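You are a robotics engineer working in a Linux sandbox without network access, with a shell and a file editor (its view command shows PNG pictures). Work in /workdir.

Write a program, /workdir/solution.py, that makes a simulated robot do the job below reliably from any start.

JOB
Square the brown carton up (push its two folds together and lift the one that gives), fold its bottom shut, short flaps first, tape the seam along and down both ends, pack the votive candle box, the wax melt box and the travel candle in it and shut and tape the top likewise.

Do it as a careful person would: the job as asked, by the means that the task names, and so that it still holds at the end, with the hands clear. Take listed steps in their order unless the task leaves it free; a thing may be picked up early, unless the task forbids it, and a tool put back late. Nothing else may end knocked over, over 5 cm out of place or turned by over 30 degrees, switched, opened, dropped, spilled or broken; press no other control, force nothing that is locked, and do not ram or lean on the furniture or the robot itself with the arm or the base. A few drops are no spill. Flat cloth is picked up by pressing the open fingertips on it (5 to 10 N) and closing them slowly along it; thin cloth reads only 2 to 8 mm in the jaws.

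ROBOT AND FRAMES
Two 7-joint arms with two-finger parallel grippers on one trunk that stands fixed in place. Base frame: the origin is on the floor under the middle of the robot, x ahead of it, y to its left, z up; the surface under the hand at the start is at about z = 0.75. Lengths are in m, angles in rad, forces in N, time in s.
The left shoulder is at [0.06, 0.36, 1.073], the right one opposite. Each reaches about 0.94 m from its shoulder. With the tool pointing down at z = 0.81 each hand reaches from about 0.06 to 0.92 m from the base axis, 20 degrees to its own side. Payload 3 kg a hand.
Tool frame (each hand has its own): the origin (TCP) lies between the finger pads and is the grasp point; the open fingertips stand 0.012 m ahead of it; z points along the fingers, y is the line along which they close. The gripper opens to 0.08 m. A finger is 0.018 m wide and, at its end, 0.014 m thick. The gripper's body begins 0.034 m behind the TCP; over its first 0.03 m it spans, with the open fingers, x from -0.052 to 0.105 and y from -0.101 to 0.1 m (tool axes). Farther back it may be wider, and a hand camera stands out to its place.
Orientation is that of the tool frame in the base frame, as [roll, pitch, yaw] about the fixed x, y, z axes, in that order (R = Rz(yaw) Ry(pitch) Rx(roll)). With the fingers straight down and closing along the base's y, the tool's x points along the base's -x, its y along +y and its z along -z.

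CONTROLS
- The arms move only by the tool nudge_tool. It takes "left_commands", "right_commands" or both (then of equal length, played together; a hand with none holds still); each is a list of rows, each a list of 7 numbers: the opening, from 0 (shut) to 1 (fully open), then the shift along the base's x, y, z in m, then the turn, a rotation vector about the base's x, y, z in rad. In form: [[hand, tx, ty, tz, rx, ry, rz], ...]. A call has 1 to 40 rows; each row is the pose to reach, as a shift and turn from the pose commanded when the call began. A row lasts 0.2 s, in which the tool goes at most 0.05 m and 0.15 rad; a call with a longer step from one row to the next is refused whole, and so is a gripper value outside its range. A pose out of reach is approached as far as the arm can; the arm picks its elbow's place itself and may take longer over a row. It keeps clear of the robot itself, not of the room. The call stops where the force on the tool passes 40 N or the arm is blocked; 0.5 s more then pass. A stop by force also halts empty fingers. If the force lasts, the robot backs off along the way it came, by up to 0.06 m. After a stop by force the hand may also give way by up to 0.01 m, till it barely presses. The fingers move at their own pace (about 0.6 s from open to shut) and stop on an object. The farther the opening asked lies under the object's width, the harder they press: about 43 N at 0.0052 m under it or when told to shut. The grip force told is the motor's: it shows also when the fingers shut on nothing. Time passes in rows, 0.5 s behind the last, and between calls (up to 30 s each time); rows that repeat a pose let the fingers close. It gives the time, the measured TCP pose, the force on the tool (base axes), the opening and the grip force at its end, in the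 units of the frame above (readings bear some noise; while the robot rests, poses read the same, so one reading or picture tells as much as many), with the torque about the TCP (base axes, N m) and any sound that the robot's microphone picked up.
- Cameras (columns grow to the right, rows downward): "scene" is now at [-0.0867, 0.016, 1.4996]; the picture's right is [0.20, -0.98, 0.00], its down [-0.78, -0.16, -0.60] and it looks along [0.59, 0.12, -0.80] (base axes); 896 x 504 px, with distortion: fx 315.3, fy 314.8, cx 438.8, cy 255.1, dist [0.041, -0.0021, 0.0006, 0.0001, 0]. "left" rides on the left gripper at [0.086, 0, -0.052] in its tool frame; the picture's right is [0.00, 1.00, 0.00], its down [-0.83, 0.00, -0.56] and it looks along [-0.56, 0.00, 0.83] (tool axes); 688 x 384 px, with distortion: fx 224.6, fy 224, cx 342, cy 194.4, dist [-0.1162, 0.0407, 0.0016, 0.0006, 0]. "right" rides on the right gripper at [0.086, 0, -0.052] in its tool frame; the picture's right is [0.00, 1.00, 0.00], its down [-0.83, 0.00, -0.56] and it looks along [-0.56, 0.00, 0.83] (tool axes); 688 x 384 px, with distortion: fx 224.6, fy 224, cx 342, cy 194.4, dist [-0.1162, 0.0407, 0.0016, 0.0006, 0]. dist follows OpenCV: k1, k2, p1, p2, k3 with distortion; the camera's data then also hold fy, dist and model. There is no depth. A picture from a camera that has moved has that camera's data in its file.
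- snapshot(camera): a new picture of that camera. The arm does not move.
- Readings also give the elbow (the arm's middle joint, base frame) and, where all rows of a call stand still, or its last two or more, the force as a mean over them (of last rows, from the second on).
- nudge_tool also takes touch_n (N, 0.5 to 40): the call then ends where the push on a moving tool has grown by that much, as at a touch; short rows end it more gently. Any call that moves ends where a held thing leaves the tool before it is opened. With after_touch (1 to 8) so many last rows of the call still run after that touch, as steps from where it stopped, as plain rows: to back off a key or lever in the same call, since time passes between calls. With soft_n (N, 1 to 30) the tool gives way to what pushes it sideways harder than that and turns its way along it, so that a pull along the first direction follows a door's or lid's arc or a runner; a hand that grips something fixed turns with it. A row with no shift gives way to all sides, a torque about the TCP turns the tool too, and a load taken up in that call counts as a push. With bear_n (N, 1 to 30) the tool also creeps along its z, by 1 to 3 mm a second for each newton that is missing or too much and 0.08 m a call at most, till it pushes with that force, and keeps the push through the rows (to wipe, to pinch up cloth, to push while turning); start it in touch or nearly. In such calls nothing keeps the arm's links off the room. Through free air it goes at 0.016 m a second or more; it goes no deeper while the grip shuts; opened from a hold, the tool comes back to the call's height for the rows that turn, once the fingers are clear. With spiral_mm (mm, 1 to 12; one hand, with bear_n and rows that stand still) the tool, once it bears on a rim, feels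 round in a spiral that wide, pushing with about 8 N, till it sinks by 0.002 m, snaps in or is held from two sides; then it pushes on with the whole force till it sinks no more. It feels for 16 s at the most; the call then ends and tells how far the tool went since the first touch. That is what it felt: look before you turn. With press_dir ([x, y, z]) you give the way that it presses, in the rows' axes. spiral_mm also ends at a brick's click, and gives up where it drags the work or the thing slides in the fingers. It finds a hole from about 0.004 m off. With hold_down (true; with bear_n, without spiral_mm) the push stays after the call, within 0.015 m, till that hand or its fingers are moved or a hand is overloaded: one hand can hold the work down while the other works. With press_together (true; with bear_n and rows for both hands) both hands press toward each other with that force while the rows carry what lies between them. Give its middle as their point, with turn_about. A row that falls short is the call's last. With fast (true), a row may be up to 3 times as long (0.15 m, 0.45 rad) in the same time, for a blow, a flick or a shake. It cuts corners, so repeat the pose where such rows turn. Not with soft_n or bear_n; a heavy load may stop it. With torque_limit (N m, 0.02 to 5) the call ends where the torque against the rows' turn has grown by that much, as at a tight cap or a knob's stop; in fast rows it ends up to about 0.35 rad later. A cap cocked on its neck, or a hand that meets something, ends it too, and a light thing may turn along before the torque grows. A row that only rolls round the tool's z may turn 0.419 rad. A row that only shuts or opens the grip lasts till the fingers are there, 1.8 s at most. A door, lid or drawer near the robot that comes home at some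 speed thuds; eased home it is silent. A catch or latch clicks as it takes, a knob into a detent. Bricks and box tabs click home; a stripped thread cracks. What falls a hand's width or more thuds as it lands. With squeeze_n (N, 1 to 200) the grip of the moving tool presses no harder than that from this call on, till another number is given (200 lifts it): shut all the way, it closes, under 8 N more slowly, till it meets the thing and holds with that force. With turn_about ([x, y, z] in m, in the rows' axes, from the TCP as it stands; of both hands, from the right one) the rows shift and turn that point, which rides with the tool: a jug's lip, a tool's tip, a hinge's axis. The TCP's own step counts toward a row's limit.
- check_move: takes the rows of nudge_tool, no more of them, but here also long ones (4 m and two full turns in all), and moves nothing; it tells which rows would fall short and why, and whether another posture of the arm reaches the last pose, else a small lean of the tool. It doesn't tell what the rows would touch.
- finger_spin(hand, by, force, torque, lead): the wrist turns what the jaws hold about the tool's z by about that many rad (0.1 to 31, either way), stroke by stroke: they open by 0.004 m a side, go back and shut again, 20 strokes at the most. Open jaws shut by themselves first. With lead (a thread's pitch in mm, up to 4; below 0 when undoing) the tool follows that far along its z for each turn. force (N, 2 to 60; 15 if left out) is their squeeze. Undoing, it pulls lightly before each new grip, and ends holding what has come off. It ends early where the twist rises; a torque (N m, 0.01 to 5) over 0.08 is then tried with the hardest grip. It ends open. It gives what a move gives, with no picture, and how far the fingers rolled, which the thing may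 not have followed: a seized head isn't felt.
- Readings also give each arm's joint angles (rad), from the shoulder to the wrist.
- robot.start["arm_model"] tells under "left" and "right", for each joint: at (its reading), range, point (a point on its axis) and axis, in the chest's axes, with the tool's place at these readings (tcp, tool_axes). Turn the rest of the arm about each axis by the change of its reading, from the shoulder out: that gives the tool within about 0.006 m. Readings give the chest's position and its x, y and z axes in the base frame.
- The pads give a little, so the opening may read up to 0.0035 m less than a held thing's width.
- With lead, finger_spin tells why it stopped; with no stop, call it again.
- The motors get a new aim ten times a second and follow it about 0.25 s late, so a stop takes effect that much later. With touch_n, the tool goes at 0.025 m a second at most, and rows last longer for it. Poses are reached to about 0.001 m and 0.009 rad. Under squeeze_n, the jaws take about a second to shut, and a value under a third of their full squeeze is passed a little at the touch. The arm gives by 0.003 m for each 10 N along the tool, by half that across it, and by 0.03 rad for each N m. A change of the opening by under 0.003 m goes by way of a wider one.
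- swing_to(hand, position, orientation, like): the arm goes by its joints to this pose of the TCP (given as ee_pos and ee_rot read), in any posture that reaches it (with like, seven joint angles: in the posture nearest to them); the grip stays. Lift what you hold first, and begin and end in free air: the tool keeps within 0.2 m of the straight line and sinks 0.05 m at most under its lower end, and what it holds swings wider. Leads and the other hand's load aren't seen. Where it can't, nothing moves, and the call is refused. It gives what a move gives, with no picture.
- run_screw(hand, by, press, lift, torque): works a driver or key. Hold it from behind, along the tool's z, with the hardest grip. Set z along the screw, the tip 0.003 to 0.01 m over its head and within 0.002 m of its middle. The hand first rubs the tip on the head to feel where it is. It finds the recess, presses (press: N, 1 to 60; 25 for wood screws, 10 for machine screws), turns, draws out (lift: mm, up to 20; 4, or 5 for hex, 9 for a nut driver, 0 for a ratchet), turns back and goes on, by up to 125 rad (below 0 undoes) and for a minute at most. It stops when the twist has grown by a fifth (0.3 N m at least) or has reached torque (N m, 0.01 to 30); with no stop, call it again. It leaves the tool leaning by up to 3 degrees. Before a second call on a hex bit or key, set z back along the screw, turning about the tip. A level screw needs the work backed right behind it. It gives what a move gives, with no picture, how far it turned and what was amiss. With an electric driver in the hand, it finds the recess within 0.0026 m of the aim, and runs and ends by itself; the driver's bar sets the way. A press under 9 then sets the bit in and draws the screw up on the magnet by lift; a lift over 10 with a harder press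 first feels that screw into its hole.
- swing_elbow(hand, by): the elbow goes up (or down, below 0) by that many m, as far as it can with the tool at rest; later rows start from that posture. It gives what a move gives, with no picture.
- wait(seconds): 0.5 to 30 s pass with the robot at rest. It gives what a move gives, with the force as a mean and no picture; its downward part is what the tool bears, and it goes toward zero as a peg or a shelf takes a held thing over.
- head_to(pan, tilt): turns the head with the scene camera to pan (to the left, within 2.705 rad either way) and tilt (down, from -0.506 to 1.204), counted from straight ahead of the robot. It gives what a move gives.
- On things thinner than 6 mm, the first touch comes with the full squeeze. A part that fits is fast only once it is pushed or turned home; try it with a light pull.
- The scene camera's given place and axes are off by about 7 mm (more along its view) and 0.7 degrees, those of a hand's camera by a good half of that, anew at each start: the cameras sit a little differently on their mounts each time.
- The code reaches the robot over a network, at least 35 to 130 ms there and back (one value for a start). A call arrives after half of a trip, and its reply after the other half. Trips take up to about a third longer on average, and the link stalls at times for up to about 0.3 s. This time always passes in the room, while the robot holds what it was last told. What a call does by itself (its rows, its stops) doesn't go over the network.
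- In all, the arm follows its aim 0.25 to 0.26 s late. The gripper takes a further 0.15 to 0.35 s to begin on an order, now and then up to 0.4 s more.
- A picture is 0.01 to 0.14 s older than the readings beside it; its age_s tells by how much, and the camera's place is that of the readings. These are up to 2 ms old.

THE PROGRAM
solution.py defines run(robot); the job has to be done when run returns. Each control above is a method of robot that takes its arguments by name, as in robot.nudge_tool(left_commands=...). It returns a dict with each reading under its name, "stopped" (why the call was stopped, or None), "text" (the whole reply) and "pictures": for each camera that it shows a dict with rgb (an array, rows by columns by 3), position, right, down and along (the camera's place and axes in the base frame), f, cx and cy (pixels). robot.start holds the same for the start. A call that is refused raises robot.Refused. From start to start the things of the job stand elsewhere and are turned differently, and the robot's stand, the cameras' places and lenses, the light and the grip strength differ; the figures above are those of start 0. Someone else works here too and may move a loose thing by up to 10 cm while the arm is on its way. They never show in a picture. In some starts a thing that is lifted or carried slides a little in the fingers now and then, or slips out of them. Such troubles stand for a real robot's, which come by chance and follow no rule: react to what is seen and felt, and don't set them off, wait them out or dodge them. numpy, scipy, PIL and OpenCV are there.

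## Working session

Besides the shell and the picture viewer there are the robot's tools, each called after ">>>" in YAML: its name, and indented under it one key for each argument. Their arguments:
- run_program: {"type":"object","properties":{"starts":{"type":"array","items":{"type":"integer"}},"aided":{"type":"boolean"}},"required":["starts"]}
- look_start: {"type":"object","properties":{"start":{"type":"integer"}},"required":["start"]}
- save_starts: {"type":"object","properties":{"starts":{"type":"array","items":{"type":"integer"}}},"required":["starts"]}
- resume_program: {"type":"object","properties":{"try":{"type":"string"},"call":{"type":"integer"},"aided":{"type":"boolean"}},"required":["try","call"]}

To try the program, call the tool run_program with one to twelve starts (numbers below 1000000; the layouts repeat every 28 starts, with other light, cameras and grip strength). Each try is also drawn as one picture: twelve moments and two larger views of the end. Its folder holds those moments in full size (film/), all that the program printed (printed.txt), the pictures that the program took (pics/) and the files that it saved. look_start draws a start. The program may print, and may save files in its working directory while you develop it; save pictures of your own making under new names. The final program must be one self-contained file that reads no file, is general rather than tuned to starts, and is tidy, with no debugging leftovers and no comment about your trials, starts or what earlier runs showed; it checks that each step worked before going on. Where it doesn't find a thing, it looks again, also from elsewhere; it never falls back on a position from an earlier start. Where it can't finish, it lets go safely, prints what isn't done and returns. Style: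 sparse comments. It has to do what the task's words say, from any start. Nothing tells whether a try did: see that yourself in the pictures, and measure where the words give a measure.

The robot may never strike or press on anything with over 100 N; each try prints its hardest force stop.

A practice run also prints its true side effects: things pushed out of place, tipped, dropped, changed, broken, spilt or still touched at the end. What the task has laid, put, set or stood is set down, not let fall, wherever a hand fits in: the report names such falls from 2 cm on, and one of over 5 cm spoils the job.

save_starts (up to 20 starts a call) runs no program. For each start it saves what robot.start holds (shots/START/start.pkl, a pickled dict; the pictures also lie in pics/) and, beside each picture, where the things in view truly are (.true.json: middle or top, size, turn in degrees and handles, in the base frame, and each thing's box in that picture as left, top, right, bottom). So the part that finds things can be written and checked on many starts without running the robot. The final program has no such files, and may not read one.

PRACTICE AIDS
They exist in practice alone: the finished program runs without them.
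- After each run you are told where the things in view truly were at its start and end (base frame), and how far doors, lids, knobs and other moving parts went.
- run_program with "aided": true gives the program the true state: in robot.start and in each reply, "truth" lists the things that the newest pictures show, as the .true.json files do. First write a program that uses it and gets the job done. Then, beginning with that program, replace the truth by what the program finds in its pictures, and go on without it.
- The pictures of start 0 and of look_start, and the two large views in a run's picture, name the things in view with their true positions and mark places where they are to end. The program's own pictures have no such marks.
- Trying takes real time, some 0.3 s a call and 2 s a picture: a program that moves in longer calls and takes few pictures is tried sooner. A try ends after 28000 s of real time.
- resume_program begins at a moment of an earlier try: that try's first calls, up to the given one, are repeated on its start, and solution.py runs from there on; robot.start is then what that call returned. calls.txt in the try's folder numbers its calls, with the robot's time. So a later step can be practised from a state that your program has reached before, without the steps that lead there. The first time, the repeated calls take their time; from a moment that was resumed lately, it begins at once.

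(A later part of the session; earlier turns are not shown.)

View /workdir/v/a.png

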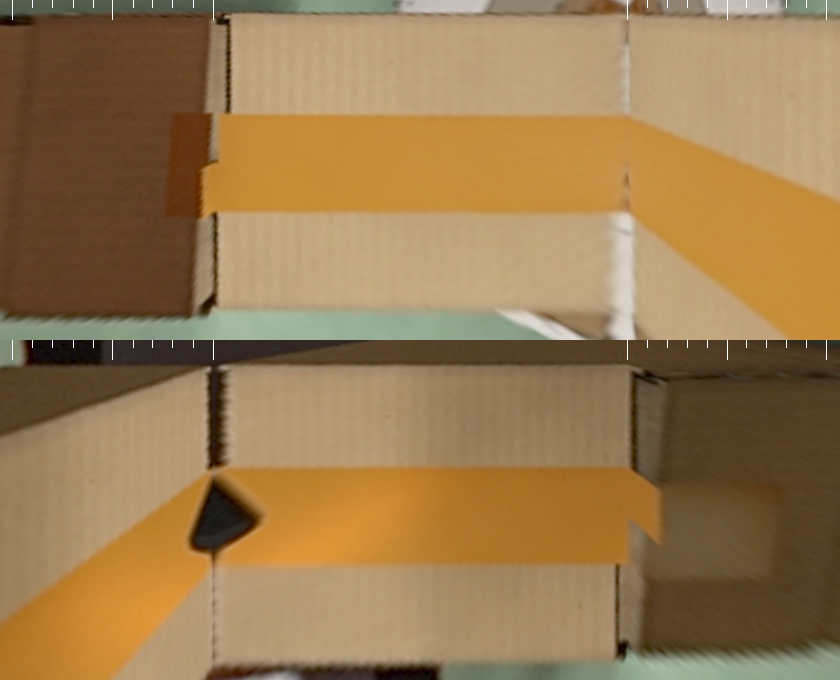

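```bash
cd /workdir && ls && cat mk.sh && cat src/a_geom.py src/b_arm.py
```

```text
__pycache__
crop.py
exp
kin.py
last.sh
lib0.py
lib1.py
mk.sh
off.py
ovl.py
pics
run.tmp
runs
sheet.py
shots
solution.py
src
start0
unfold.py
v
vis.py
#!/bin/bash
# mk.sh exp.py : builds solution.py from the sources and an experiment
cd /workdir; cat src/[a-y]_*.py src/z_dev.py "$@" > solution.py; python3 -m py_compile solution.py
import cv2
import numpy as np
from scipy import ndimage, optimize
from scipy.spatial.transform import Rotation

DEG = np.pi / 180
EX, EY, EZ = np.eye(3)
SIDES = ('left', 'right')
OUT = {'left': 1, 'right': -1}
OTHER = {'left': 'right', 'right': 'left'}
DOWN = np.diag([-1.0, 1.0, -1.0])
TABLE = 0.75
TIP = 0.012
GIVE = 0.00033

LONG, WIDE, TALL, FLAP, CARD = 0.2, 0.14, 0.096, 0.07, 0.004


class Failed(Exception):
    pass


def vec(*values):
    return np.array(values, float)


def unit(v):
    return np.asarray(v, float) / np.linalg.norm(v)


def turn(axis, angle=1.0):
    return Rotation.from_rotvec(np.asarray(axis, float) * angle).as_matrix()


def rotvec(R):
    return Rotation.from_matrix(R).as_rotvec()


def wrap(angle, period=2 * np.pi):
    return (angle + period / 2) % period - period / 2


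def aim(z, x):
    z = unit(z)
    x = unit(np.asarray(x, float) - z * (z @ np.asarray(x, float)))
    return np.column_stack([x, np.cross(z, x), z])


def leaning(toward, lean, camera=1):
    """Fingers down, the wrist leant toward a level direction; camera=1 puts the camera on that side."""
    toward = np.asarray(toward, float)
    return aim(-EZ * np.cos(lean) - toward * np.sin(lean), camera * (toward * np.cos(lean) - EZ * np.sin(lean)))


def placed(point, R, local=(0, 0, TIP)):
    """The tool pose that brings a point of the tool frame to a point of the room."""
    return np.asarray(point, float) - R @ np.asarray(local, float), R


def raised(pose, by):
    return (pose[0] + EZ * by,) + tuple(pose[1:])


def between(a, b, share):
    return a[0] + (b[0] - a[0]) * share, turn(rotvec(b[1] @ a[1].T), share) @ a[1]


def steps(a, b, step, angle):
    far = max(np.linalg.norm(b[0] - a[0]) / step, np.linalg.norm(rotvec(b[1] @ a[1].T)) / angle)
    return max(1, int(np.ceil(far - 1e-6)))


class Frame:
    """A place on the table with a heading."""

    def __init__(self, x, y, yaw):
        self.o, self.yaw, self.R = vec(x, y, TABLE), yaw, turn(EZ, yaw)
        self.x, self.y = self.R[:, 0], self.R[:, 1]

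    def at(self, x=0.0, y=0.0, z=0.0):
        return self.o + self.R @ vec(x, y, z)

    def local(self, points):
        return (np.asarray(points) - self.o) @ self.R

    def moved(self, x=0.0, y=0.0, yaw=0.0):
        return Frame(*self.at(x, y)[:2], self.yaw + yaw)

    def facing(self, yaw, period=np.pi):
        return Frame(*self.o[:2], yaw + wrap(self.yaw - yaw, period))

    def __repr__(self):
        return f'({self.o[0]:.4f}, {self.o[1]:.4f}, {self.yaw / DEG:.1f})'


class Block:
    """An obstacle: a box in a frame, whose depth may taper toward its top."""

    def __init__(self, frame, x, y, z, taper=0.0):
        self.frame, self.taper = frame, taper
        low, high = np.array([x, y, z], float).T
        self.middle, self.half = (low + high) / 2, (high - low) / 2

    def distance(self, points):
        p = self.frame.local(points)
        d = np.abs(p - self.middle) - self.half
        if self.taper:
            d[..., 0] = (d[..., 0] + self.taper * p[..., 2]) / np.hypot(1, self.taper)
        return np.linalg.norm(np.maximum(d, 0), axis=-1) + np.minimum(d.max(-1), 0)


def lattice(xs, ys, zs, radius):
    return [(x, y, z, radius) for x in xs for y in ys for z in zs]


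# Balls (x, y, z, radius) that cover the hand, in the tool frame.
HAND = np.array(
    lattice([0], np.linspace(-0.082, 0.082, 7), [-0.056, -0.088], 0.023)
    + lattice([0], [-0.045, 0, 0.045], [-0.002], 0.012)
    + lattice([-0.036], [0], [-0.055, -0.07], 0.02)
    + lattice([0.092], [0], [-0.062], 0.026)
    + lattice([0.06], [0], [-0.09], 0.018)
    + lattice([0], [0], [-0.135, -0.18], 0.05))
# Balls that cover the links: link, x, y (inward), z from the shoulder with all joints at zero, radius.
LINKS = np.array([
    (1, 0, 0, 0.1, 0.07), (2, 0, 0, 0.2, 0.07), (2, 0.03, 0, 0.28, 0.07),
    (2, 0.0825, 0.045, 0.316, 0.065), (2, 0.0825, -0.045, 0.316, 0.065),
    (3, 0.02, 0, 0.37, 0.07), (3, 0, 0, 0.44, 0.065), (4, 0, 0.01, 0.5, 0.062),
    (4, 0, 0.06, 0.56, 0.045), (4, 0, 0.085, 0.63, 0.04), (4, 0, 0.07, 0.7, 0.058),
    (5, 0, 0, 0.7, 0.055), (5, -0.088, 0, 0.665, 0.052), (5, -0.088, 0, 0.71, 0.052)])


class Arm:
    def __init__(self, side, model, chest):
        self.side, self.limits = side, np.array(model['range'], float)
        self.points = np.array(model['point'], float) + chest
        self.axes = np.array([unit(a) for a in model['axis']])
        self.cross = np.array([np.cross(np.eye(3), a) for a in self.axes])
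        self.tcp = np.array(model['tcp'], float) + chest
        self.tool = Rotation.from_matrix(np.array(model['tool_axes']).T).as_matrix()
        self.zero = np.array(model['at'], float)
        R, t = self.links(np.zeros((1, 7)))
        link = LINKS[:, 0].astype(int)
        upright = vec(*self.points[0, :2], chest[2]) + LINKS[:, 1:4] * [1, -OUT[side], 1]
        self.link, self.balls = link, np.einsum('bji,bj->bi', R[0, link], upright - t[0, link])

    def links(self, q):
        d = (q - self.zero)[:, :, None, None]
        r = np.eye(3) + np.sin(d) * self.cross + (1 - np.cos(d)) * (self.cross @ self.cross)
        shift = self.points - np.einsum('njab,jb->nja', r, self.points)
        R, t = r.copy(), shift.copy()
        for j in range(1, 7):
            R[:, j] = R[:, j - 1] @ r[:, j]
            t[:, j] = t[:, j - 1] + np.einsum('nab,nb->na', R[:, j - 1], shift[:, j])
        return R, t

    def forward(self, q):
        R, t = self.links(q)
        p = R[:, 6] @ self.tcp + t[:, 6]
        axes = np.einsum('njab,jb->nja', R, self.axes)
        points = np.einsum('njab,jb->nja', R, self.points) + t
        J = np.concatenate([np.cross(axes, p[:, None] - points), axes], 2).transpose(0, 2, 1)
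        return p, R[:, 6] @ self.tool, J

    def approach(self, q, pose, damping=1e-5, most=0.4):
        p, R, J = self.forward(q)
        error = np.concatenate([pose[0] - p, Rotation.from_matrix(pose[1] @ R.transpose(0, 2, 1)).as_rotvec()], 1)
        JJ = J @ J.transpose(0, 2, 1) + damping * np.eye(6)
        dq = np.einsum('nij,ni->nj', J, np.linalg.solve(JJ, error[..., None])[..., 0])
        return q + dq * np.minimum(1, most / (np.abs(dq).max(1, keepdims=True) + 1e-9)), np.abs(error).max(1)

    def postures(self, pose, near):
        """Postures with the elbow up that reach a pose."""
        rng = np.random.default_rng(0)
        low, high = vec(-1.6, -0.9, -1.6, 1.0, -2.4, 0.0, -3.3), vec(1.6, 1.2, 1.6, 2.9, 2.4, 2.6, 1.8)
        q = np.vstack([near + rng.normal(0, 0.35, (40, 7)), rng.uniform(low, high, (120, 7))])
        for k in range(30):
            q, error = self.approach(q, pose, 1e-3 if k < 24 else 1e-6)
            q = np.clip(q, *self.limits.T)
        q = q[(error < 1e-3) & (np.abs(q[:, [0, 2]]) < 2.2).all(1)]
        return q[np.unique(np.round(q / 0.25), axis=0, return_index=True)[1]] if len(q) else q

    def follow(self, q, poses):
        """The joints' least motion along the poses, and how far it falls short of them."""
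        track, short = [], np.zeros(len(q))
        for pose in poses:
            q = self.approach(self.approach(q, pose)[0], pose)[0]
            q, error = self.approach(q, pose)
            short = np.maximum(short, error)
            track.append(q)
        return np.stack(track, 1), short

    def body(self, q, extra=()):
        """Balls of links, hand and load for joint angles of any leading shape."""
        R, t = self.links(q.reshape(-1, 7))
        hand = np.vstack([HAND, *extra])
        at = np.concatenate([np.einsum('nbij,bj->nbi', R[:, self.link], self.balls) + t[:, self.link],
                             np.einsum('nij,bj->nbi', R[:, 6], hand[:, :3] @ self.tool.T + self.tcp) + t[:, 6, None]], 1)
        return at.reshape(*q.shape[:-1], -1, 3), np.concatenate([LINKS[:, 4], hand[:, 3]])

    def ease(self, track):
        """How far a track keeps from the joints' limits and from singular postures."""
        limit = np.minimum(track - self.limits[:, 0], self.limits[:, 1] - track).min((1, 2))
        J = self.forward(track.reshape(-1, 7))[2] * vec(3, 3, 3, 1, 1, 1)[:, None]
        agility = np.linalg.svd(J, compute_uv=False)[:, -1].reshape(track.shape[:2]).min(1)
        return limit, agility
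```

```bash
cd /workdir && cat src/c_rig.py src/z_dev.py
```

```text
def dense(poses, step=0.04, angle=0.15):
    path = [poses[0][:2]]
    for a, b in zip(poses, poses[1:]):
        n = steps(a, b, step, angle)
        path += [between(a, b, (i + 1) / n) for i in range(n)]
    return path


class Rig:
    """Both arms: keeps the commanded poses, picks postures and keeps clear of the room."""

    def __init__(self, robot):
        self.robot, self.now = robot, dict(robot.start)
        chest = np.array(self.now['chest position'], float)
        self.arm = {s: Arm(s, self.now['arm_model'][s], chest) for s in SIDES}
        self.aimed = {s: self.pose(s) for s in SIDES}
        self.grip = {s: min(1.0, self.width(s) / 0.08) for s in SIDES}
        self.load = {s: [] for s in SIDES}
        self.room = {}

    def pose(self, side):
        return np.array(self.now[side + '_ee_pos']), Rotation.from_euler('xyz', self.now[side + '_ee_rot']).as_matrix()

    def force(self, side):
        return np.array(self.now[side + '_contact_force'])

    def torque(self, side):
        return np.array(self.now[side + '_torque'])

    def width(self, side):
        return self.now[side + '_grip_width']

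    def joints(self, side):
        return np.array(self.now[side + '_joint angles'])

    def shifted(self, side, by):
        return self.aimed[side][0] + by, self.aimed[side][1]

    def wait(self, seconds=0.5):
        self.now.update(self.robot.wait(seconds=seconds))

    def move(self, paths, step=0.04, angle=0.13, **options):
        """Plays waypoints (position, rotation[, opening]) of one or both hands together; tells if it was stopped."""
        last, grip, rows = dict(self.aimed), dict(self.grip), {s: [] for s in paths}
        for k in range(max(map(len, paths.values()))):
            goal = {s: path[min(k, len(path) - 1)] for s, path in paths.items()}
            n = max(steps(last[s], goal[s], step, angle) for s in paths)
            for s in paths:
                grip[s] = goal[s][2] if len(goal[s]) > 2 else grip[s]
                rows[s] += [(*between(last[s], goal[s], (i + 1) / n), grip[s]) for i in range(n)]
                last[s] = goal[s][:2]
        audit(self, rows)  # DEV
        for first in range(0, len(next(iter(rows.values()))), 40):
            part = {s: rows[s][first:first + 40] for s in paths}
            commands = {s + '_commands': [[float(g), *map(float, p - self.aimed[s][0]), *map(float, rotvec(R @ self.aimed[s][1].T))]
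                                          for p, R, g in part[s]] for s in paths}
            self.now.update(self.robot.nudge_tool(**commands, **options))
            stopped = bool(self.now['stopped'])
            for s in paths:
                self.aimed[s], self.grip[s] = part[s][-1][:2], part[s][-1][2]
                stopped |= steps(self.pose(s), self.aimed[s], 0.025, 0.15) > 1
            trace(self, paths, stopped, options)  # DEV
            if stopped:
                self.aimed.update({s: self.pose(s) for s in paths})
                return True
        return False

    def go(self, paths, **options):
        if self.move(paths, **options):
            raise Failed('a move was stopped')

    def set_grip(self, side, opening, **options):
        self.move({side: [(*self.aimed[side], opening)]}, **options)

    def gaps(self, side, track, ignore=()):
        """The least clearance of the links and of the hand, for each track."""
        at, radius = self.arm[side].body(track, self.load[side])
        gap = np.full(at.shape[:-1], 1.0)
        for name, block in self.room.items():
            if name not in ignore:
                gap = np.minimum(gap, block.distance(at))
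        gap, links = (gap - radius).min(1), len(LINKS)
        table = (at[:, :, :links, 2] - radius[:links]).min((1, 2)) - TABLE
        return np.minimum(gap[:, :links].min(1), table), gap[:, links:].min(1)

    def rate(self, side, q, poses, ignore=()):
        """Rates start postures for a path: 1 is ample, under 0 impossible."""
        track, short = self.arm[side].follow(q, dense(poses))
        limit, agility = self.arm[side].ease(track)
        links, hand = self.gaps(side, track, ignore)
        marks = np.array([(limit - 0.06) / 0.25, (agility - 0.05) / 0.15, links / 0.04, 0.5 + hand / 0.02, 2 - short / 0.001])
        self.marks = marks  # DEV
        return np.minimum(marks, 1).min(0) + 0.03 * np.minimum(marks[:3], 3).sum(0), track

    def best(self, side, poses, ignore=()):
        q = self.arm[side].postures(poses[0], self.joints(side))
        if not len(q):
            return np.array([-9.0]), None
        marks, track = self.rate(side, q, poses, ignore)
        order = np.argsort(-marks + 0.02 * np.abs(q - self.joints(side)).sum(1))
        return marks[order], track[order]

    def apart(self, side, track, other_track):
        a, ra = self.arm[side].body(track, self.load[side])
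        b, rb = self.arm[OTHER[side]].body(other_track, self.load[OTHER[side]])
        return (np.linalg.norm(a[..., :, None, :] - b[..., None, :, :], axis=-1) - ra[:, None] - rb).min()

    def reach(self, side, poses, opening=None, ignore=()):
        """Brings a hand to the first of the poses, in a posture from which it can follow the rest."""
        opening = self.grip[side] if opening is None else opening
        marks, tracks = self.best(side, poses, ignore)
        if marks[0] < 0:
            raise Failed('a pose is out of reach')
        here, goal, now = self.aimed[side], poses[0][:2], self.joints(side)[None]
        other = self.joints(OTHER[side])[None]
        for route in self.routes(here, goal):
            mark, track = self.rate(side, now, [here] + route)
            if mark[0] > 0 and self.apart(side, track[0], other) > 0.015:
                if self.rate(side, track[:, -1], poses, ignore)[0][0] > min(0.85, marks[0] - 0.15):
                    return self.go({side: [(*w, opening) for w in route]}, step=0.048, angle=0.145)
        for mark, track in zip(marks[:8], tracks):
            for up, down in ((0, 0), (0.1, 0), (0, 0.1), (0.1, 0.1), (0.2, 0.1), (0.2, 0.2)):
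                rise, rising = self.rate(side, now, [here, raised(here, up)])
                fall, falling = self.rate(side, track[:1], [goal, raised(goal, down)])
                swing = np.linspace(rising[0, -1], falling[0, -1], 20)
                gap = min(*np.ravel(self.gaps(side, swing[None])), self.apart(side, swing, other))
                if min(mark - marks[0] + 0.25, mark) < 0 or (up and rise[0] < 0) or fall[0] < 0 or gap < 0.015:
                    continue
                if up or opening != self.grip[side]:
                    self.go({side: [(*raised(here, up), opening)]})
                    here, now = self.aimed[side], self.joints(side)[None]
                if self.swing(side, raised(goal, down), swing[-1]):
                    return self.go({side: [goal]}) if down else None
        raise Failed('no clear way for the arm')

    @staticmethod
    def routes(here, goal):
        yield [goal]
        top = max(here[0][2], goal[0][2])
        for z in (top, top + 0.08, top + 0.16):
            yield [raised(here, z - here[0][2]), raised(goal, z - goal[0][2]), goal]

    def swing(self, side, pose, like):
        try:
            self.now.update(self.robot.swing_to(hand=side, position=pose[0].tolist(), like=like.tolist(),
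                                                orientation=Rotation.from_matrix(pose[1]).as_euler('xyz').tolist()))
        except self.robot.Refused as e:
            print('  swing refused', str(e)[:150])  # DEV
            return False
        self.aimed[side] = self.pose(side)
        print('  swing', side, np.abs(self.joints(side) - like).max().round(2), self.now['stopped'] or '')  # DEV
        if self.now['stopped']:
            raise Failed('a swing was stopped')
        return True


np.set_printoptions(precision=4, suppress=True, linewidth=170)
import json
_n = [0]
def trace(rig, paths, stopped, options):
    extra = [l[:130] for l in rig.now['text'].split('\n') if l.split(':')[0].split('_')[0] not in ('t', 'left', 'right', 'chest position', 'chest axes', 'head pan, tilt', 'stops so far') and 'so far' not in l and 'joints allow' not in l and not l.startswith('stopped')]
    if extra: print('  TEXT', extra)
    if stopped and not ('touch_n' in options and 'changed' in str(rig.now['stopped'])):
        print('  STOP', round(rig.now['t'], 1), str(rig.now['stopped'])[:110], [(s, rig.pose(s)[0] - rig.aimed[s][0]) for s in paths])
def snap(rig, cam='scene', tag=''):
    r = rig.robot.snapshot(camera=cam); c = r['pictures'][cam]
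    if 'truth' in r: rig.now['truth'] = r['truth']
    _n[0] += 1; f = f'x{_n[0]:02d}_{cam}_{tag}'
    cv2.imwrite(f + '.png', c['rgb'][:, :, ::-1])
    json.dump({k: (v.tolist() if hasattr(v, 'tolist') else v) for k, v in c.items() if k != 'rgb'}, open(f + '.json', 'w'))
    return c
def T(rig): return {t['name']: t for t in rig.now.get('truth', [])}
def state(rig, tag=''):
    o = []
    for n, t in T(rig).items():
        if 'flap' in n: w = n.split(); o.append(f"{w[3][0].upper()}{w[2][0] if w[2] != 'back' else 'k'}:{t['now']:.0f}")
        elif 'wall' in n and ('left' in n or 'right' in n): o.append(f"sq:{t['now']:.0f}")
        elif n == 'brown carton inside': o.append(f"in{t['top']}{t['yaw']}")
    F = lambda v: ','.join(f'{x:.0f}' for x in v + 0.0).replace('-0', '0')
    o = [x.replace(':', '').replace(', ', ',') for x in o if not (x[0] == 'T' and abs(float(x[3:])) < 4)]
    print(tag, round(rig.now['t']), 'L', F(rig.force('left')), 'R', F(rig.force('right')), ' '.join(sorted(set(o))))
def true_room(rig, wall=0.59):
    F = Frame(0, 0, 0)
    rig.room['wall'] = Block(F, (-1, 2), (wall - 0.03, wall + 0.5), (-1, 2))
    rig.room['sill'] = Block(F, (-1, 2), (wall - 0.07, wall + 0.5), (0.21, 0.26))
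    for n, t in T(rig).items():
        if 'size' in t and 'centre' in t and n != 'brown carton':
            f = Frame(*t['centre'][:2], t['yaw'] * DEG); s = np.array(t['size']) / 2
            if 'leaflet' in n: rig.room[n] = Block(f.moved(yaw=np.pi / 2), (-s[1], s[1]), (-s[0], s[0]), (0, 2 * s[2]), 0.36)
            else: rig.room[n] = Block(f, (-s[0], s[0]), (-s[1], s[1]), (0, 2 * s[2]))
def cam_pose(pos, target, up=(0, 0, -1)):
    a = unit(np.array(target) - np.array(pos)); r = unit(np.cross(a, up)); d = np.cross(a, r)
    C = np.array([[0, 1, 0], [-0.8267, 0, -0.5625], [-0.5625, 0, 0.8267]]).T
    R = Rotation.from_matrix(np.array([r, d, a]).T @ C.T).as_matrix()
    return np.array(pos) - R @ np.array([0.086, 0, -0.052]), R

def audit(rig, rows):
    tr = {}
    for s in SIDES:
        if s not in rows: tr[s] = rig.joints(s)[None]; continue
        t, short = rig.arm[s].follow(rig.joints(s)[None], [r[:2] for r in rows[s]]); tr[s] = t[0]
        lim, ag = rig.arm[s].ease(t)
        bad = [f'{n} {min(g[0][0], g[1][0]):.3f}' for n in rig.room for g in [rig.gaps(s, t, [k for k in rig.room if k != n])] if n != 'carton' and min(g[0][0], g[1][0]) < 0]
        if lim[0] < 0.05 or ag[0] < 0.05 or bad: print(f'  AUDIT {rig.now["t"]:.0f} {s} limit {lim[0]:.2f} agility {ag[0]:.2f}', bad)
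    gap = rig.apart('left', tr['left'], tr['right'])
    if gap < 0.003: print(f'  AUDIT {rig.now["t"]:.0f} apart {gap:.3f}')
```

```bash
cd /workdir && cat exp/ops.py && echo ------- && cat exp/e7.py && echo ------- && cat exp/e8.py
```

```text
def clasp_pose(frame, side, half, centre, pitch, lean=50 * DEG):
    out = OUT[side] * frame.y
    return placed(centre + out * half, turn(frame.y, pitch) @ leaning(out, lean, -1), (0.009, 0, TIP))

def tip_over(rig, frame, half, z0, z1, dx=0.0, p0=-35, p1=55, top=0.155):
    def at(side, gap, z, pitch, x=0.0): return clasp_pose(frame, side, half + gap, frame.at(x, 0, z), pitch * DEG)
    def carry(s, gap): return [at(s, gap, z0, p0), at(s, gap, z0 + 0.01, p0), at(s, gap, top - 0.02, p0 + 10, dx * 0.2), at(s, gap, top, (p0 + p1) / 2, dx / 2), at(s, gap, top - 0.005, p1 - 15, dx), at(s, gap, z1 + 0.008, p1, dx)]
    for s in SIDES:
        path = [at(s, 0.04, z0 + 0.1, p0), at(s, 0.015, z0, p0)] + carry(s, 0) + [at(s, 0.02, z1, p1, dx), at(s, 0.05, z1 + 0.1, p1, dx)]
        m, _ = rig.best(s, path); print(s, m[:3], rig.marks.max(1))
        rig.reach(s, path, 0.6)
    rig.go({s: [at(s, 0.015, z0 + 0.02, p0), at(s, 0.012, z0, p0), at(s, 0.002, z0, p0)] for s in SIDES}, step=0.02)
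    gap = 0.002
    for i in range(6):
        f = (rig.force('left') - rig.force('right')) @ frame.y / 2
        if f > 5.5: break
        gap -= min(0.003, (8 - f) * GIVE)
        rig.go({s: [at(s, gap, z0, p0)] for s in SIDES}, step=0.002)
    state(rig, f'clasp {gap:.4f}')
    rig.go({s: carry(s, gap) for s in SIDES}, step=0.015, angle=0.08); state(rig, 'carried')
    rig.go({s: [at(s, gap, z1, p1, dx)] for s in SIDES}, step=0.002); state(rig, 'down')
    rig.go({s: [at(s, gap + 0.003, z1, p1, dx), at(s, 0.02, z1, p1, dx)] for s in SIDES}, step=0.005)
    rig.go({s: [at(s, 0.05, z1 + 0.1, p1, dx)] for s in SIDES}); state(rig, 'free')

def flap_pose(hinge, out, angle, r, R, gap=0.0, face=1):
    """The fingertips' end on a flap; it rolls from one of its corners to the other, so that nothing slips."""
    along, normal = EZ * np.cos(angle) - out * np.sin(angle), face * (EZ * np.sin(angle) + out * np.cos(angle))
    corner = -0.009 * np.sign(R[:, 0] @ normal)
    r += corner * np.sign(R[:, 0] @ along)
    return placed(hinge + along * r + normal * (CARD / 2 + gap), R, (corner, 0, TIP))

def arc(a, b, step=6):
    return np.linspace(a, b, int(abs(b - a) / step) + 2)

def edge_pose(hinge, out, length, angle, R, force):
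    """The fingertips' end on the free edge of a flap, pressing down with a force."""
    a = angle * DEG
    edge = hinge + (EZ * np.cos(a) - out * np.sin(a)) * length + EZ * (CARD / 2 * abs(np.sin(a)) - force * GIVE)
    return placed(edge, R)

def carton_now(rig, facing=0.0):
    snap(rig); t = T(rig); i = t['brown carton inside']
    sq = [w['now'] for n, w in t.items() if n in ('brown carton left wall', 'brown carton right wall')][0] * DEG
    f = Frame(*i['top'][:2], i['yaw'] * DEG).moved(0.072 * np.cos(sq)).facing(facing)
    print('carton', f, round(sq / DEG, 1)); return f

def fold_short(rig, f, rim, to=106):
    R = leaning(f.y, 0)
    for end in (1, -1):
        def at(a, force=None):
            force = np.interp(a, [0, 15, 40, 90], [9, 9, 6, 4]) if force is None else force
            p, _ = edge_pose(f.at(end * 0.1015, 0.028, rim - CARD), end * f.x, 0.071, a, R, force)
            return p + end * f.x * 0.004 + EZ * 0.018 * max(0, np.tan((a - 90) * DEG) if a > 90 else 0), R
        if end == 1: rig.reach('left', [raised(at(0, 0), 0.03), at(0), at(90), (f.at(-0.1, 0.03, rim + 0.07), R)], 0.0)
        rig.go({'left': [raised(at(0, 0), 0.02), at(0, -6)]}, step=0.03)
        rig.go({'left': [at(0)]}, step=0.002); state(rig, 'on edge')
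        for a, b in ((0, 15), (15, 45), (45, 90), (90, to)):
            rig.go({'left': [at(x) for x in arc(a, b)]}, step=0.01); state(rig, f'short {b}')
        rig.go({'left': [at(a, 0) for a in arc(to, 60, 12)] + [raised(at(60, 0), 0.05)]}); state(rig, 'free')

def pin_pose(f, point, azimuth=135, lean=30):
    return placed(point, leaning(turn(EZ, azimuth * DEG) @ f.x, lean * DEG), (0.009, 0, TIP))

def edge_point(hinge, out, length, angle, force):
    a = angle * DEG
    return hinge + (EZ * np.cos(a) - out * np.sin(a)) * length + EZ * (CARD / 2 * abs(np.sin(a)) - force * GIVE)

def fold_long(rig, f, rim):
    def face(a, gap=0.0):
        return flap_pose(f.at(0.045, -0.072, rim), -f.y, a * DEG, 0.05, leaning(-f.y, 35 * DEG), gap)
    def right(a, force=None):
        force = np.interp(a, [0, 15, 45, 90], [11, 11, 7, 16]) if force is None else force
        return edge_pose(f.at(0.045, -0.072, rim), -f.y, 0.072, a, leaning(-f.y, np.interp(a, [0, 45], [22, 32]) * DEG), force)
    def left(a, force=None):
        force = np.interp(a, [0, 15, 45, 90], [12, 12, 7, 9]) if force is None else force
        return pin_pose(f, edge_point(f.at(-0.06, 0.072, rim), f.y, 0.072, a, force))
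    hold = placed(f.at(0, 0.04, rim - 0.005), leaning(f.y, 0))
    rig.go({'left': [(*raised(hold, 0.075), 1.0)]})
    rig.reach('right', [raised(right(0, 0), 0.03), right(0), right(45), face(90)], 0.5)
    press = [(*raised(hold, 0.003 + 0.071 * np.cos(a * DEG)), 1.0 - 0.071 * (np.sin(a * DEG) - np.sin(54 * DEG)) / 0.04) for a in (54, 59, 65, 72, 81, 92)]
    rig.go({'left': [(*raised(hold, 0.047), 1.0)]}, step=0.01)
    rig.go({'left': press}, step=0.0025); state(rig, 'held')
    rig.go({'right': [right(0, -8)]}, step=0.01)
    rig.go({'right': [right(x) for x in arc(0, 45)]}, step=0.005); state(rig, f'right 45')
    rig.go({'left': [raised(hold, 0.02)]}, step=0.01); state(rig, 'left up')
    rig.go({'left': [placed(f.at(0, 0.045, rim + 0.09), leaning(f.y, 10 * DEG))]}, step=0.02); state(rig, 'left up')
    rig.go({'right': [right(x) for x in arc(45, 90)]}, step=0.01); state(rig, 'right 90')
    rig.go({'right': [right(x, 0) for x in arc(90, 45, 12)] + [face(45, 0.008)]}, step=0.01); state(rig, 'right off')
    rig.go({'right': [face(x, -0.002) for x in arc(50, 90)] + [face(90, -0.004)]}, step=0.01); state(rig, 'right shut')
    rig.reach('left', [raised(left(0, 0), 0.03), left(0), left(45), left(90)], 0.0)
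    rig.go({'left': [left(0, -8)]}, step=0.01)
    for a, b in ((0, 15), (15, 45), (45, 90)):
        rig.go({'left': [left(x) for x in arc(a, b)]}, step=0.005); state(rig, f'left {b}')
    rig.go({'left': [(*left(90, 9), 0.22)]}); state(rig, 'opened')
    rig.go({'left': [left(90, 20)], 'right': [face(90, 0.004)]}, step=0.002); state(rig, 'over')
    rig.go({'right': [raised(face(90), 0.02), raised(rig.shifted('right', -f.y * 0.1), 0.12)]}); state(rig, 'free')

UG = -0.175
def gun_pose(f, x, z, H, y=0.0, du=0.0035):
    G = f.R @ turn(EY, H * DEG) @ turn(EX, np.pi / 2)
    return f.at(x, y, z) + G @ vec(UG + du, 0.031, 0), G @ DOWN

def take_gun(rig, later):
    g = T(rig)['red tape gun']; G = turn(EZ, g['yaw'] * DEG)
    grasp = (np.array(g['handles'][0]) + G[:, 0] * (UG + 0.238), G @ DOWN); print('grasp', grasp[0], g['yaw'])
    rig.room.pop('red tape gun')
    rig.reach('right', [raised(grasp, 0.12), grasp, raised(grasp, 0.3)] + later, 0.7)
    rig.go({'right': [raised(grasp, 0.02), grasp]}, step=0.02)
    rig.set_grip('right', 0)
    rig.go({'right': [raised(grasp, 0.02)]}, step=0.005)
    rig.go({'right': [raised(grasp, 0.3)]}, step=0.02); state(rig, f'gun {rig.width("right")}')
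    return grasp

def yaw_by_flap(rig, side, f, goal, edge, top):
    """edge: +1/-1 which long flap (frame y)"""
    def at(frame, z, flip): return placed(frame.at(0, edge * 0.072, z), turn(EZ, frame.yaw + flip) @ DOWN)
    frames = [Frame(*(f.o + (goal.o - f.o) * k)[:2], f.yaw + (goal.yaw - f.yaw) * k) for k in np.linspace(0, 1, 10)]
    options = []
    for flip in (0, np.pi):
        path = [at(f, top + 0.04, flip), at(f, top - 0.025, flip)] + [at(g, top - 0.023, flip) for g in frames] + [at(goal, top + 0.04, flip)]
        options.append((rig.best(side, path)[0][0], flip, path))
    print([o[:2] for o in options])
    path = max(options, key=lambda o: o[0])[2]
    rig.reach(side, path, 0.5)
    rig.go({side: [path[1]]}, step=0.02)
    rig.set_grip(side, 0); state(rig, f'pinched {rig.width(side)}')
    rig.go({side: path[2:-1]}, step=0.01, angle=0.07); state(rig, 'turned')
    rig.set_grip(side, 0.5)
    rig.go({side: path[-1:]}); state(rig, 'free')

def stand_by(rig, side, f, lateral=0.16, z=0.33):
    rig.reach(side, [(f.at(0, OUT[side] * lateral, z), leaning(OUT[side] * f.y, 10 * DEG))])
-------
def run(robot):
    rig = Rig(robot); g = Frame(0.440, 0.082, 0.3 * DEG); snap(rig); true_room(rig); rig.room.pop('red tape gun', 0); rig.grip['right'] = 0
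    def st(tag): state(rig, f'{tag} {rig.torque("right")[1]}')
    rig.go({'right': [gun_pose(g, 0.13, 0.115, 100)]}, step=0.02)
    rig.go({'right': [gun_pose(g, 0.117, 0.115, 100)]}, step=0.005)
    rig.go({'right': [gun_pose(g, 0.111, 0.115, 100)]}, step=0.002); st('wall')
    rig.go({'right': [gun_pose(g, 0.111, 0.162, 100)]}, step=0.005); st('up')
    for a in (30, 60, 90):
        rig.go({'right': [gun_pose(g, 0.1015 + 0.0095 * np.cos(a * DEG), 0.163 + 0.0115 * np.sin(a * DEG), 100 - a / 6)]}, step=0.002); st(f'a {a}')
    for x in (0.08, 0.0):
        rig.go({'right': [gun_pose(g, x, 0.1745, 85)]}, step=0.005); st(f'x {x}')
    rig.go({'left': [rig.shifted('left', EZ * 0.03)]}, step=0.005); st('left up')
    side = pin_pose(g, g.at(0.03, 0.06, 0.169), 90, 45)
    rig.go({'left': [rig.shifted('left', vec(-0.02, 0.1, 0.02))]})
    rig.reach('left', [raised(side, 0.03), side], 0.9)
    snap(rig)
    rig.go({'left': [raised(side, 0.003)]}, step=0.01); rig.go({'left': [raised(side, -0.003)]}, step=0.002); st('pinned')
    for x, H in ((-0.05, 65), (-0.1015, 40)):
        rig.go({'right': [gun_pose(g, x, 0.1745, H)]}, step=0.005); st(f'x {x}')
    snap(rig)
-------
def run(robot):
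    rig = Rig(robot); g = Frame(0.440, 0.082, 0.3 * DEG); snap(rig); true_room(rig); rig.room.pop('red tape gun', 0); rig.grip['right'] = 0
    rig.aimed['right'] = gun_pose(g, -0.1015, 0.1745, 40, du=0)
    rig.aimed['left'] = raised(rig.aimed['left'], -0.006)
    rig.go({'left': [rig.shifted('left', EZ * 0.003)]})
    def st(tag): state(rig, f'{tag} {rig.torque("right")[1]}')
    for a in (30, 60, 90):
        rig.go({'right': [gun_pose(g, -0.1005 - 0.0125 * np.sin(a * DEG), 0.166 + 0.0125 * np.cos(a * DEG), 40 - a / 9)]}, step=0.002); st(f'a {a}')
    rig.go({'right': [gun_pose(g, -0.113, 0.118, 30)]}, step=0.005); st('down')
    for H in (36, 42, 46, 50, 54, 58, 62):
        ext = max(0.0125, -0.0075 * np.cos(H * DEG) + 0.024 * np.sin(H * DEG))
        rig.go({'right': [gun_pose(g, -0.1005 - ext, 0.118, H)]}, step=0.005); st(f'H {H}')
        if 'heard' in rig.now['text'] and 'rip' not in rig.now['text']: break
    rig.go({'right': [gun_pose(g, -0.135, 0.118, H)]}, step=0.005); st('off')
    rig.go({'right': [gun_pose(g, -0.15, 0.22, H), gun_pose(g, -0.05, 0.25, 70, -0.25)]}); st('away')
    rig.go({'left': [rig.shifted('left', EZ * 0.1)]}); st('left up')
    rig.reach('left', [cam_pose(g.at(-0.2, 0.08, 0.3), g.at(-0.04, 0, 0.15))]); snap(rig, 'left'); snap(rig)
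    rig.reach('left', [cam_pose(g.at(0.17, 0.12, 0.3), g.at(0.06, 0, 0.14), (0, 0, -1))]); snap(rig, 'left'); st('end')
    for t in rig.now['truth']:
        if 'tape' in t['name']: print(t)
```

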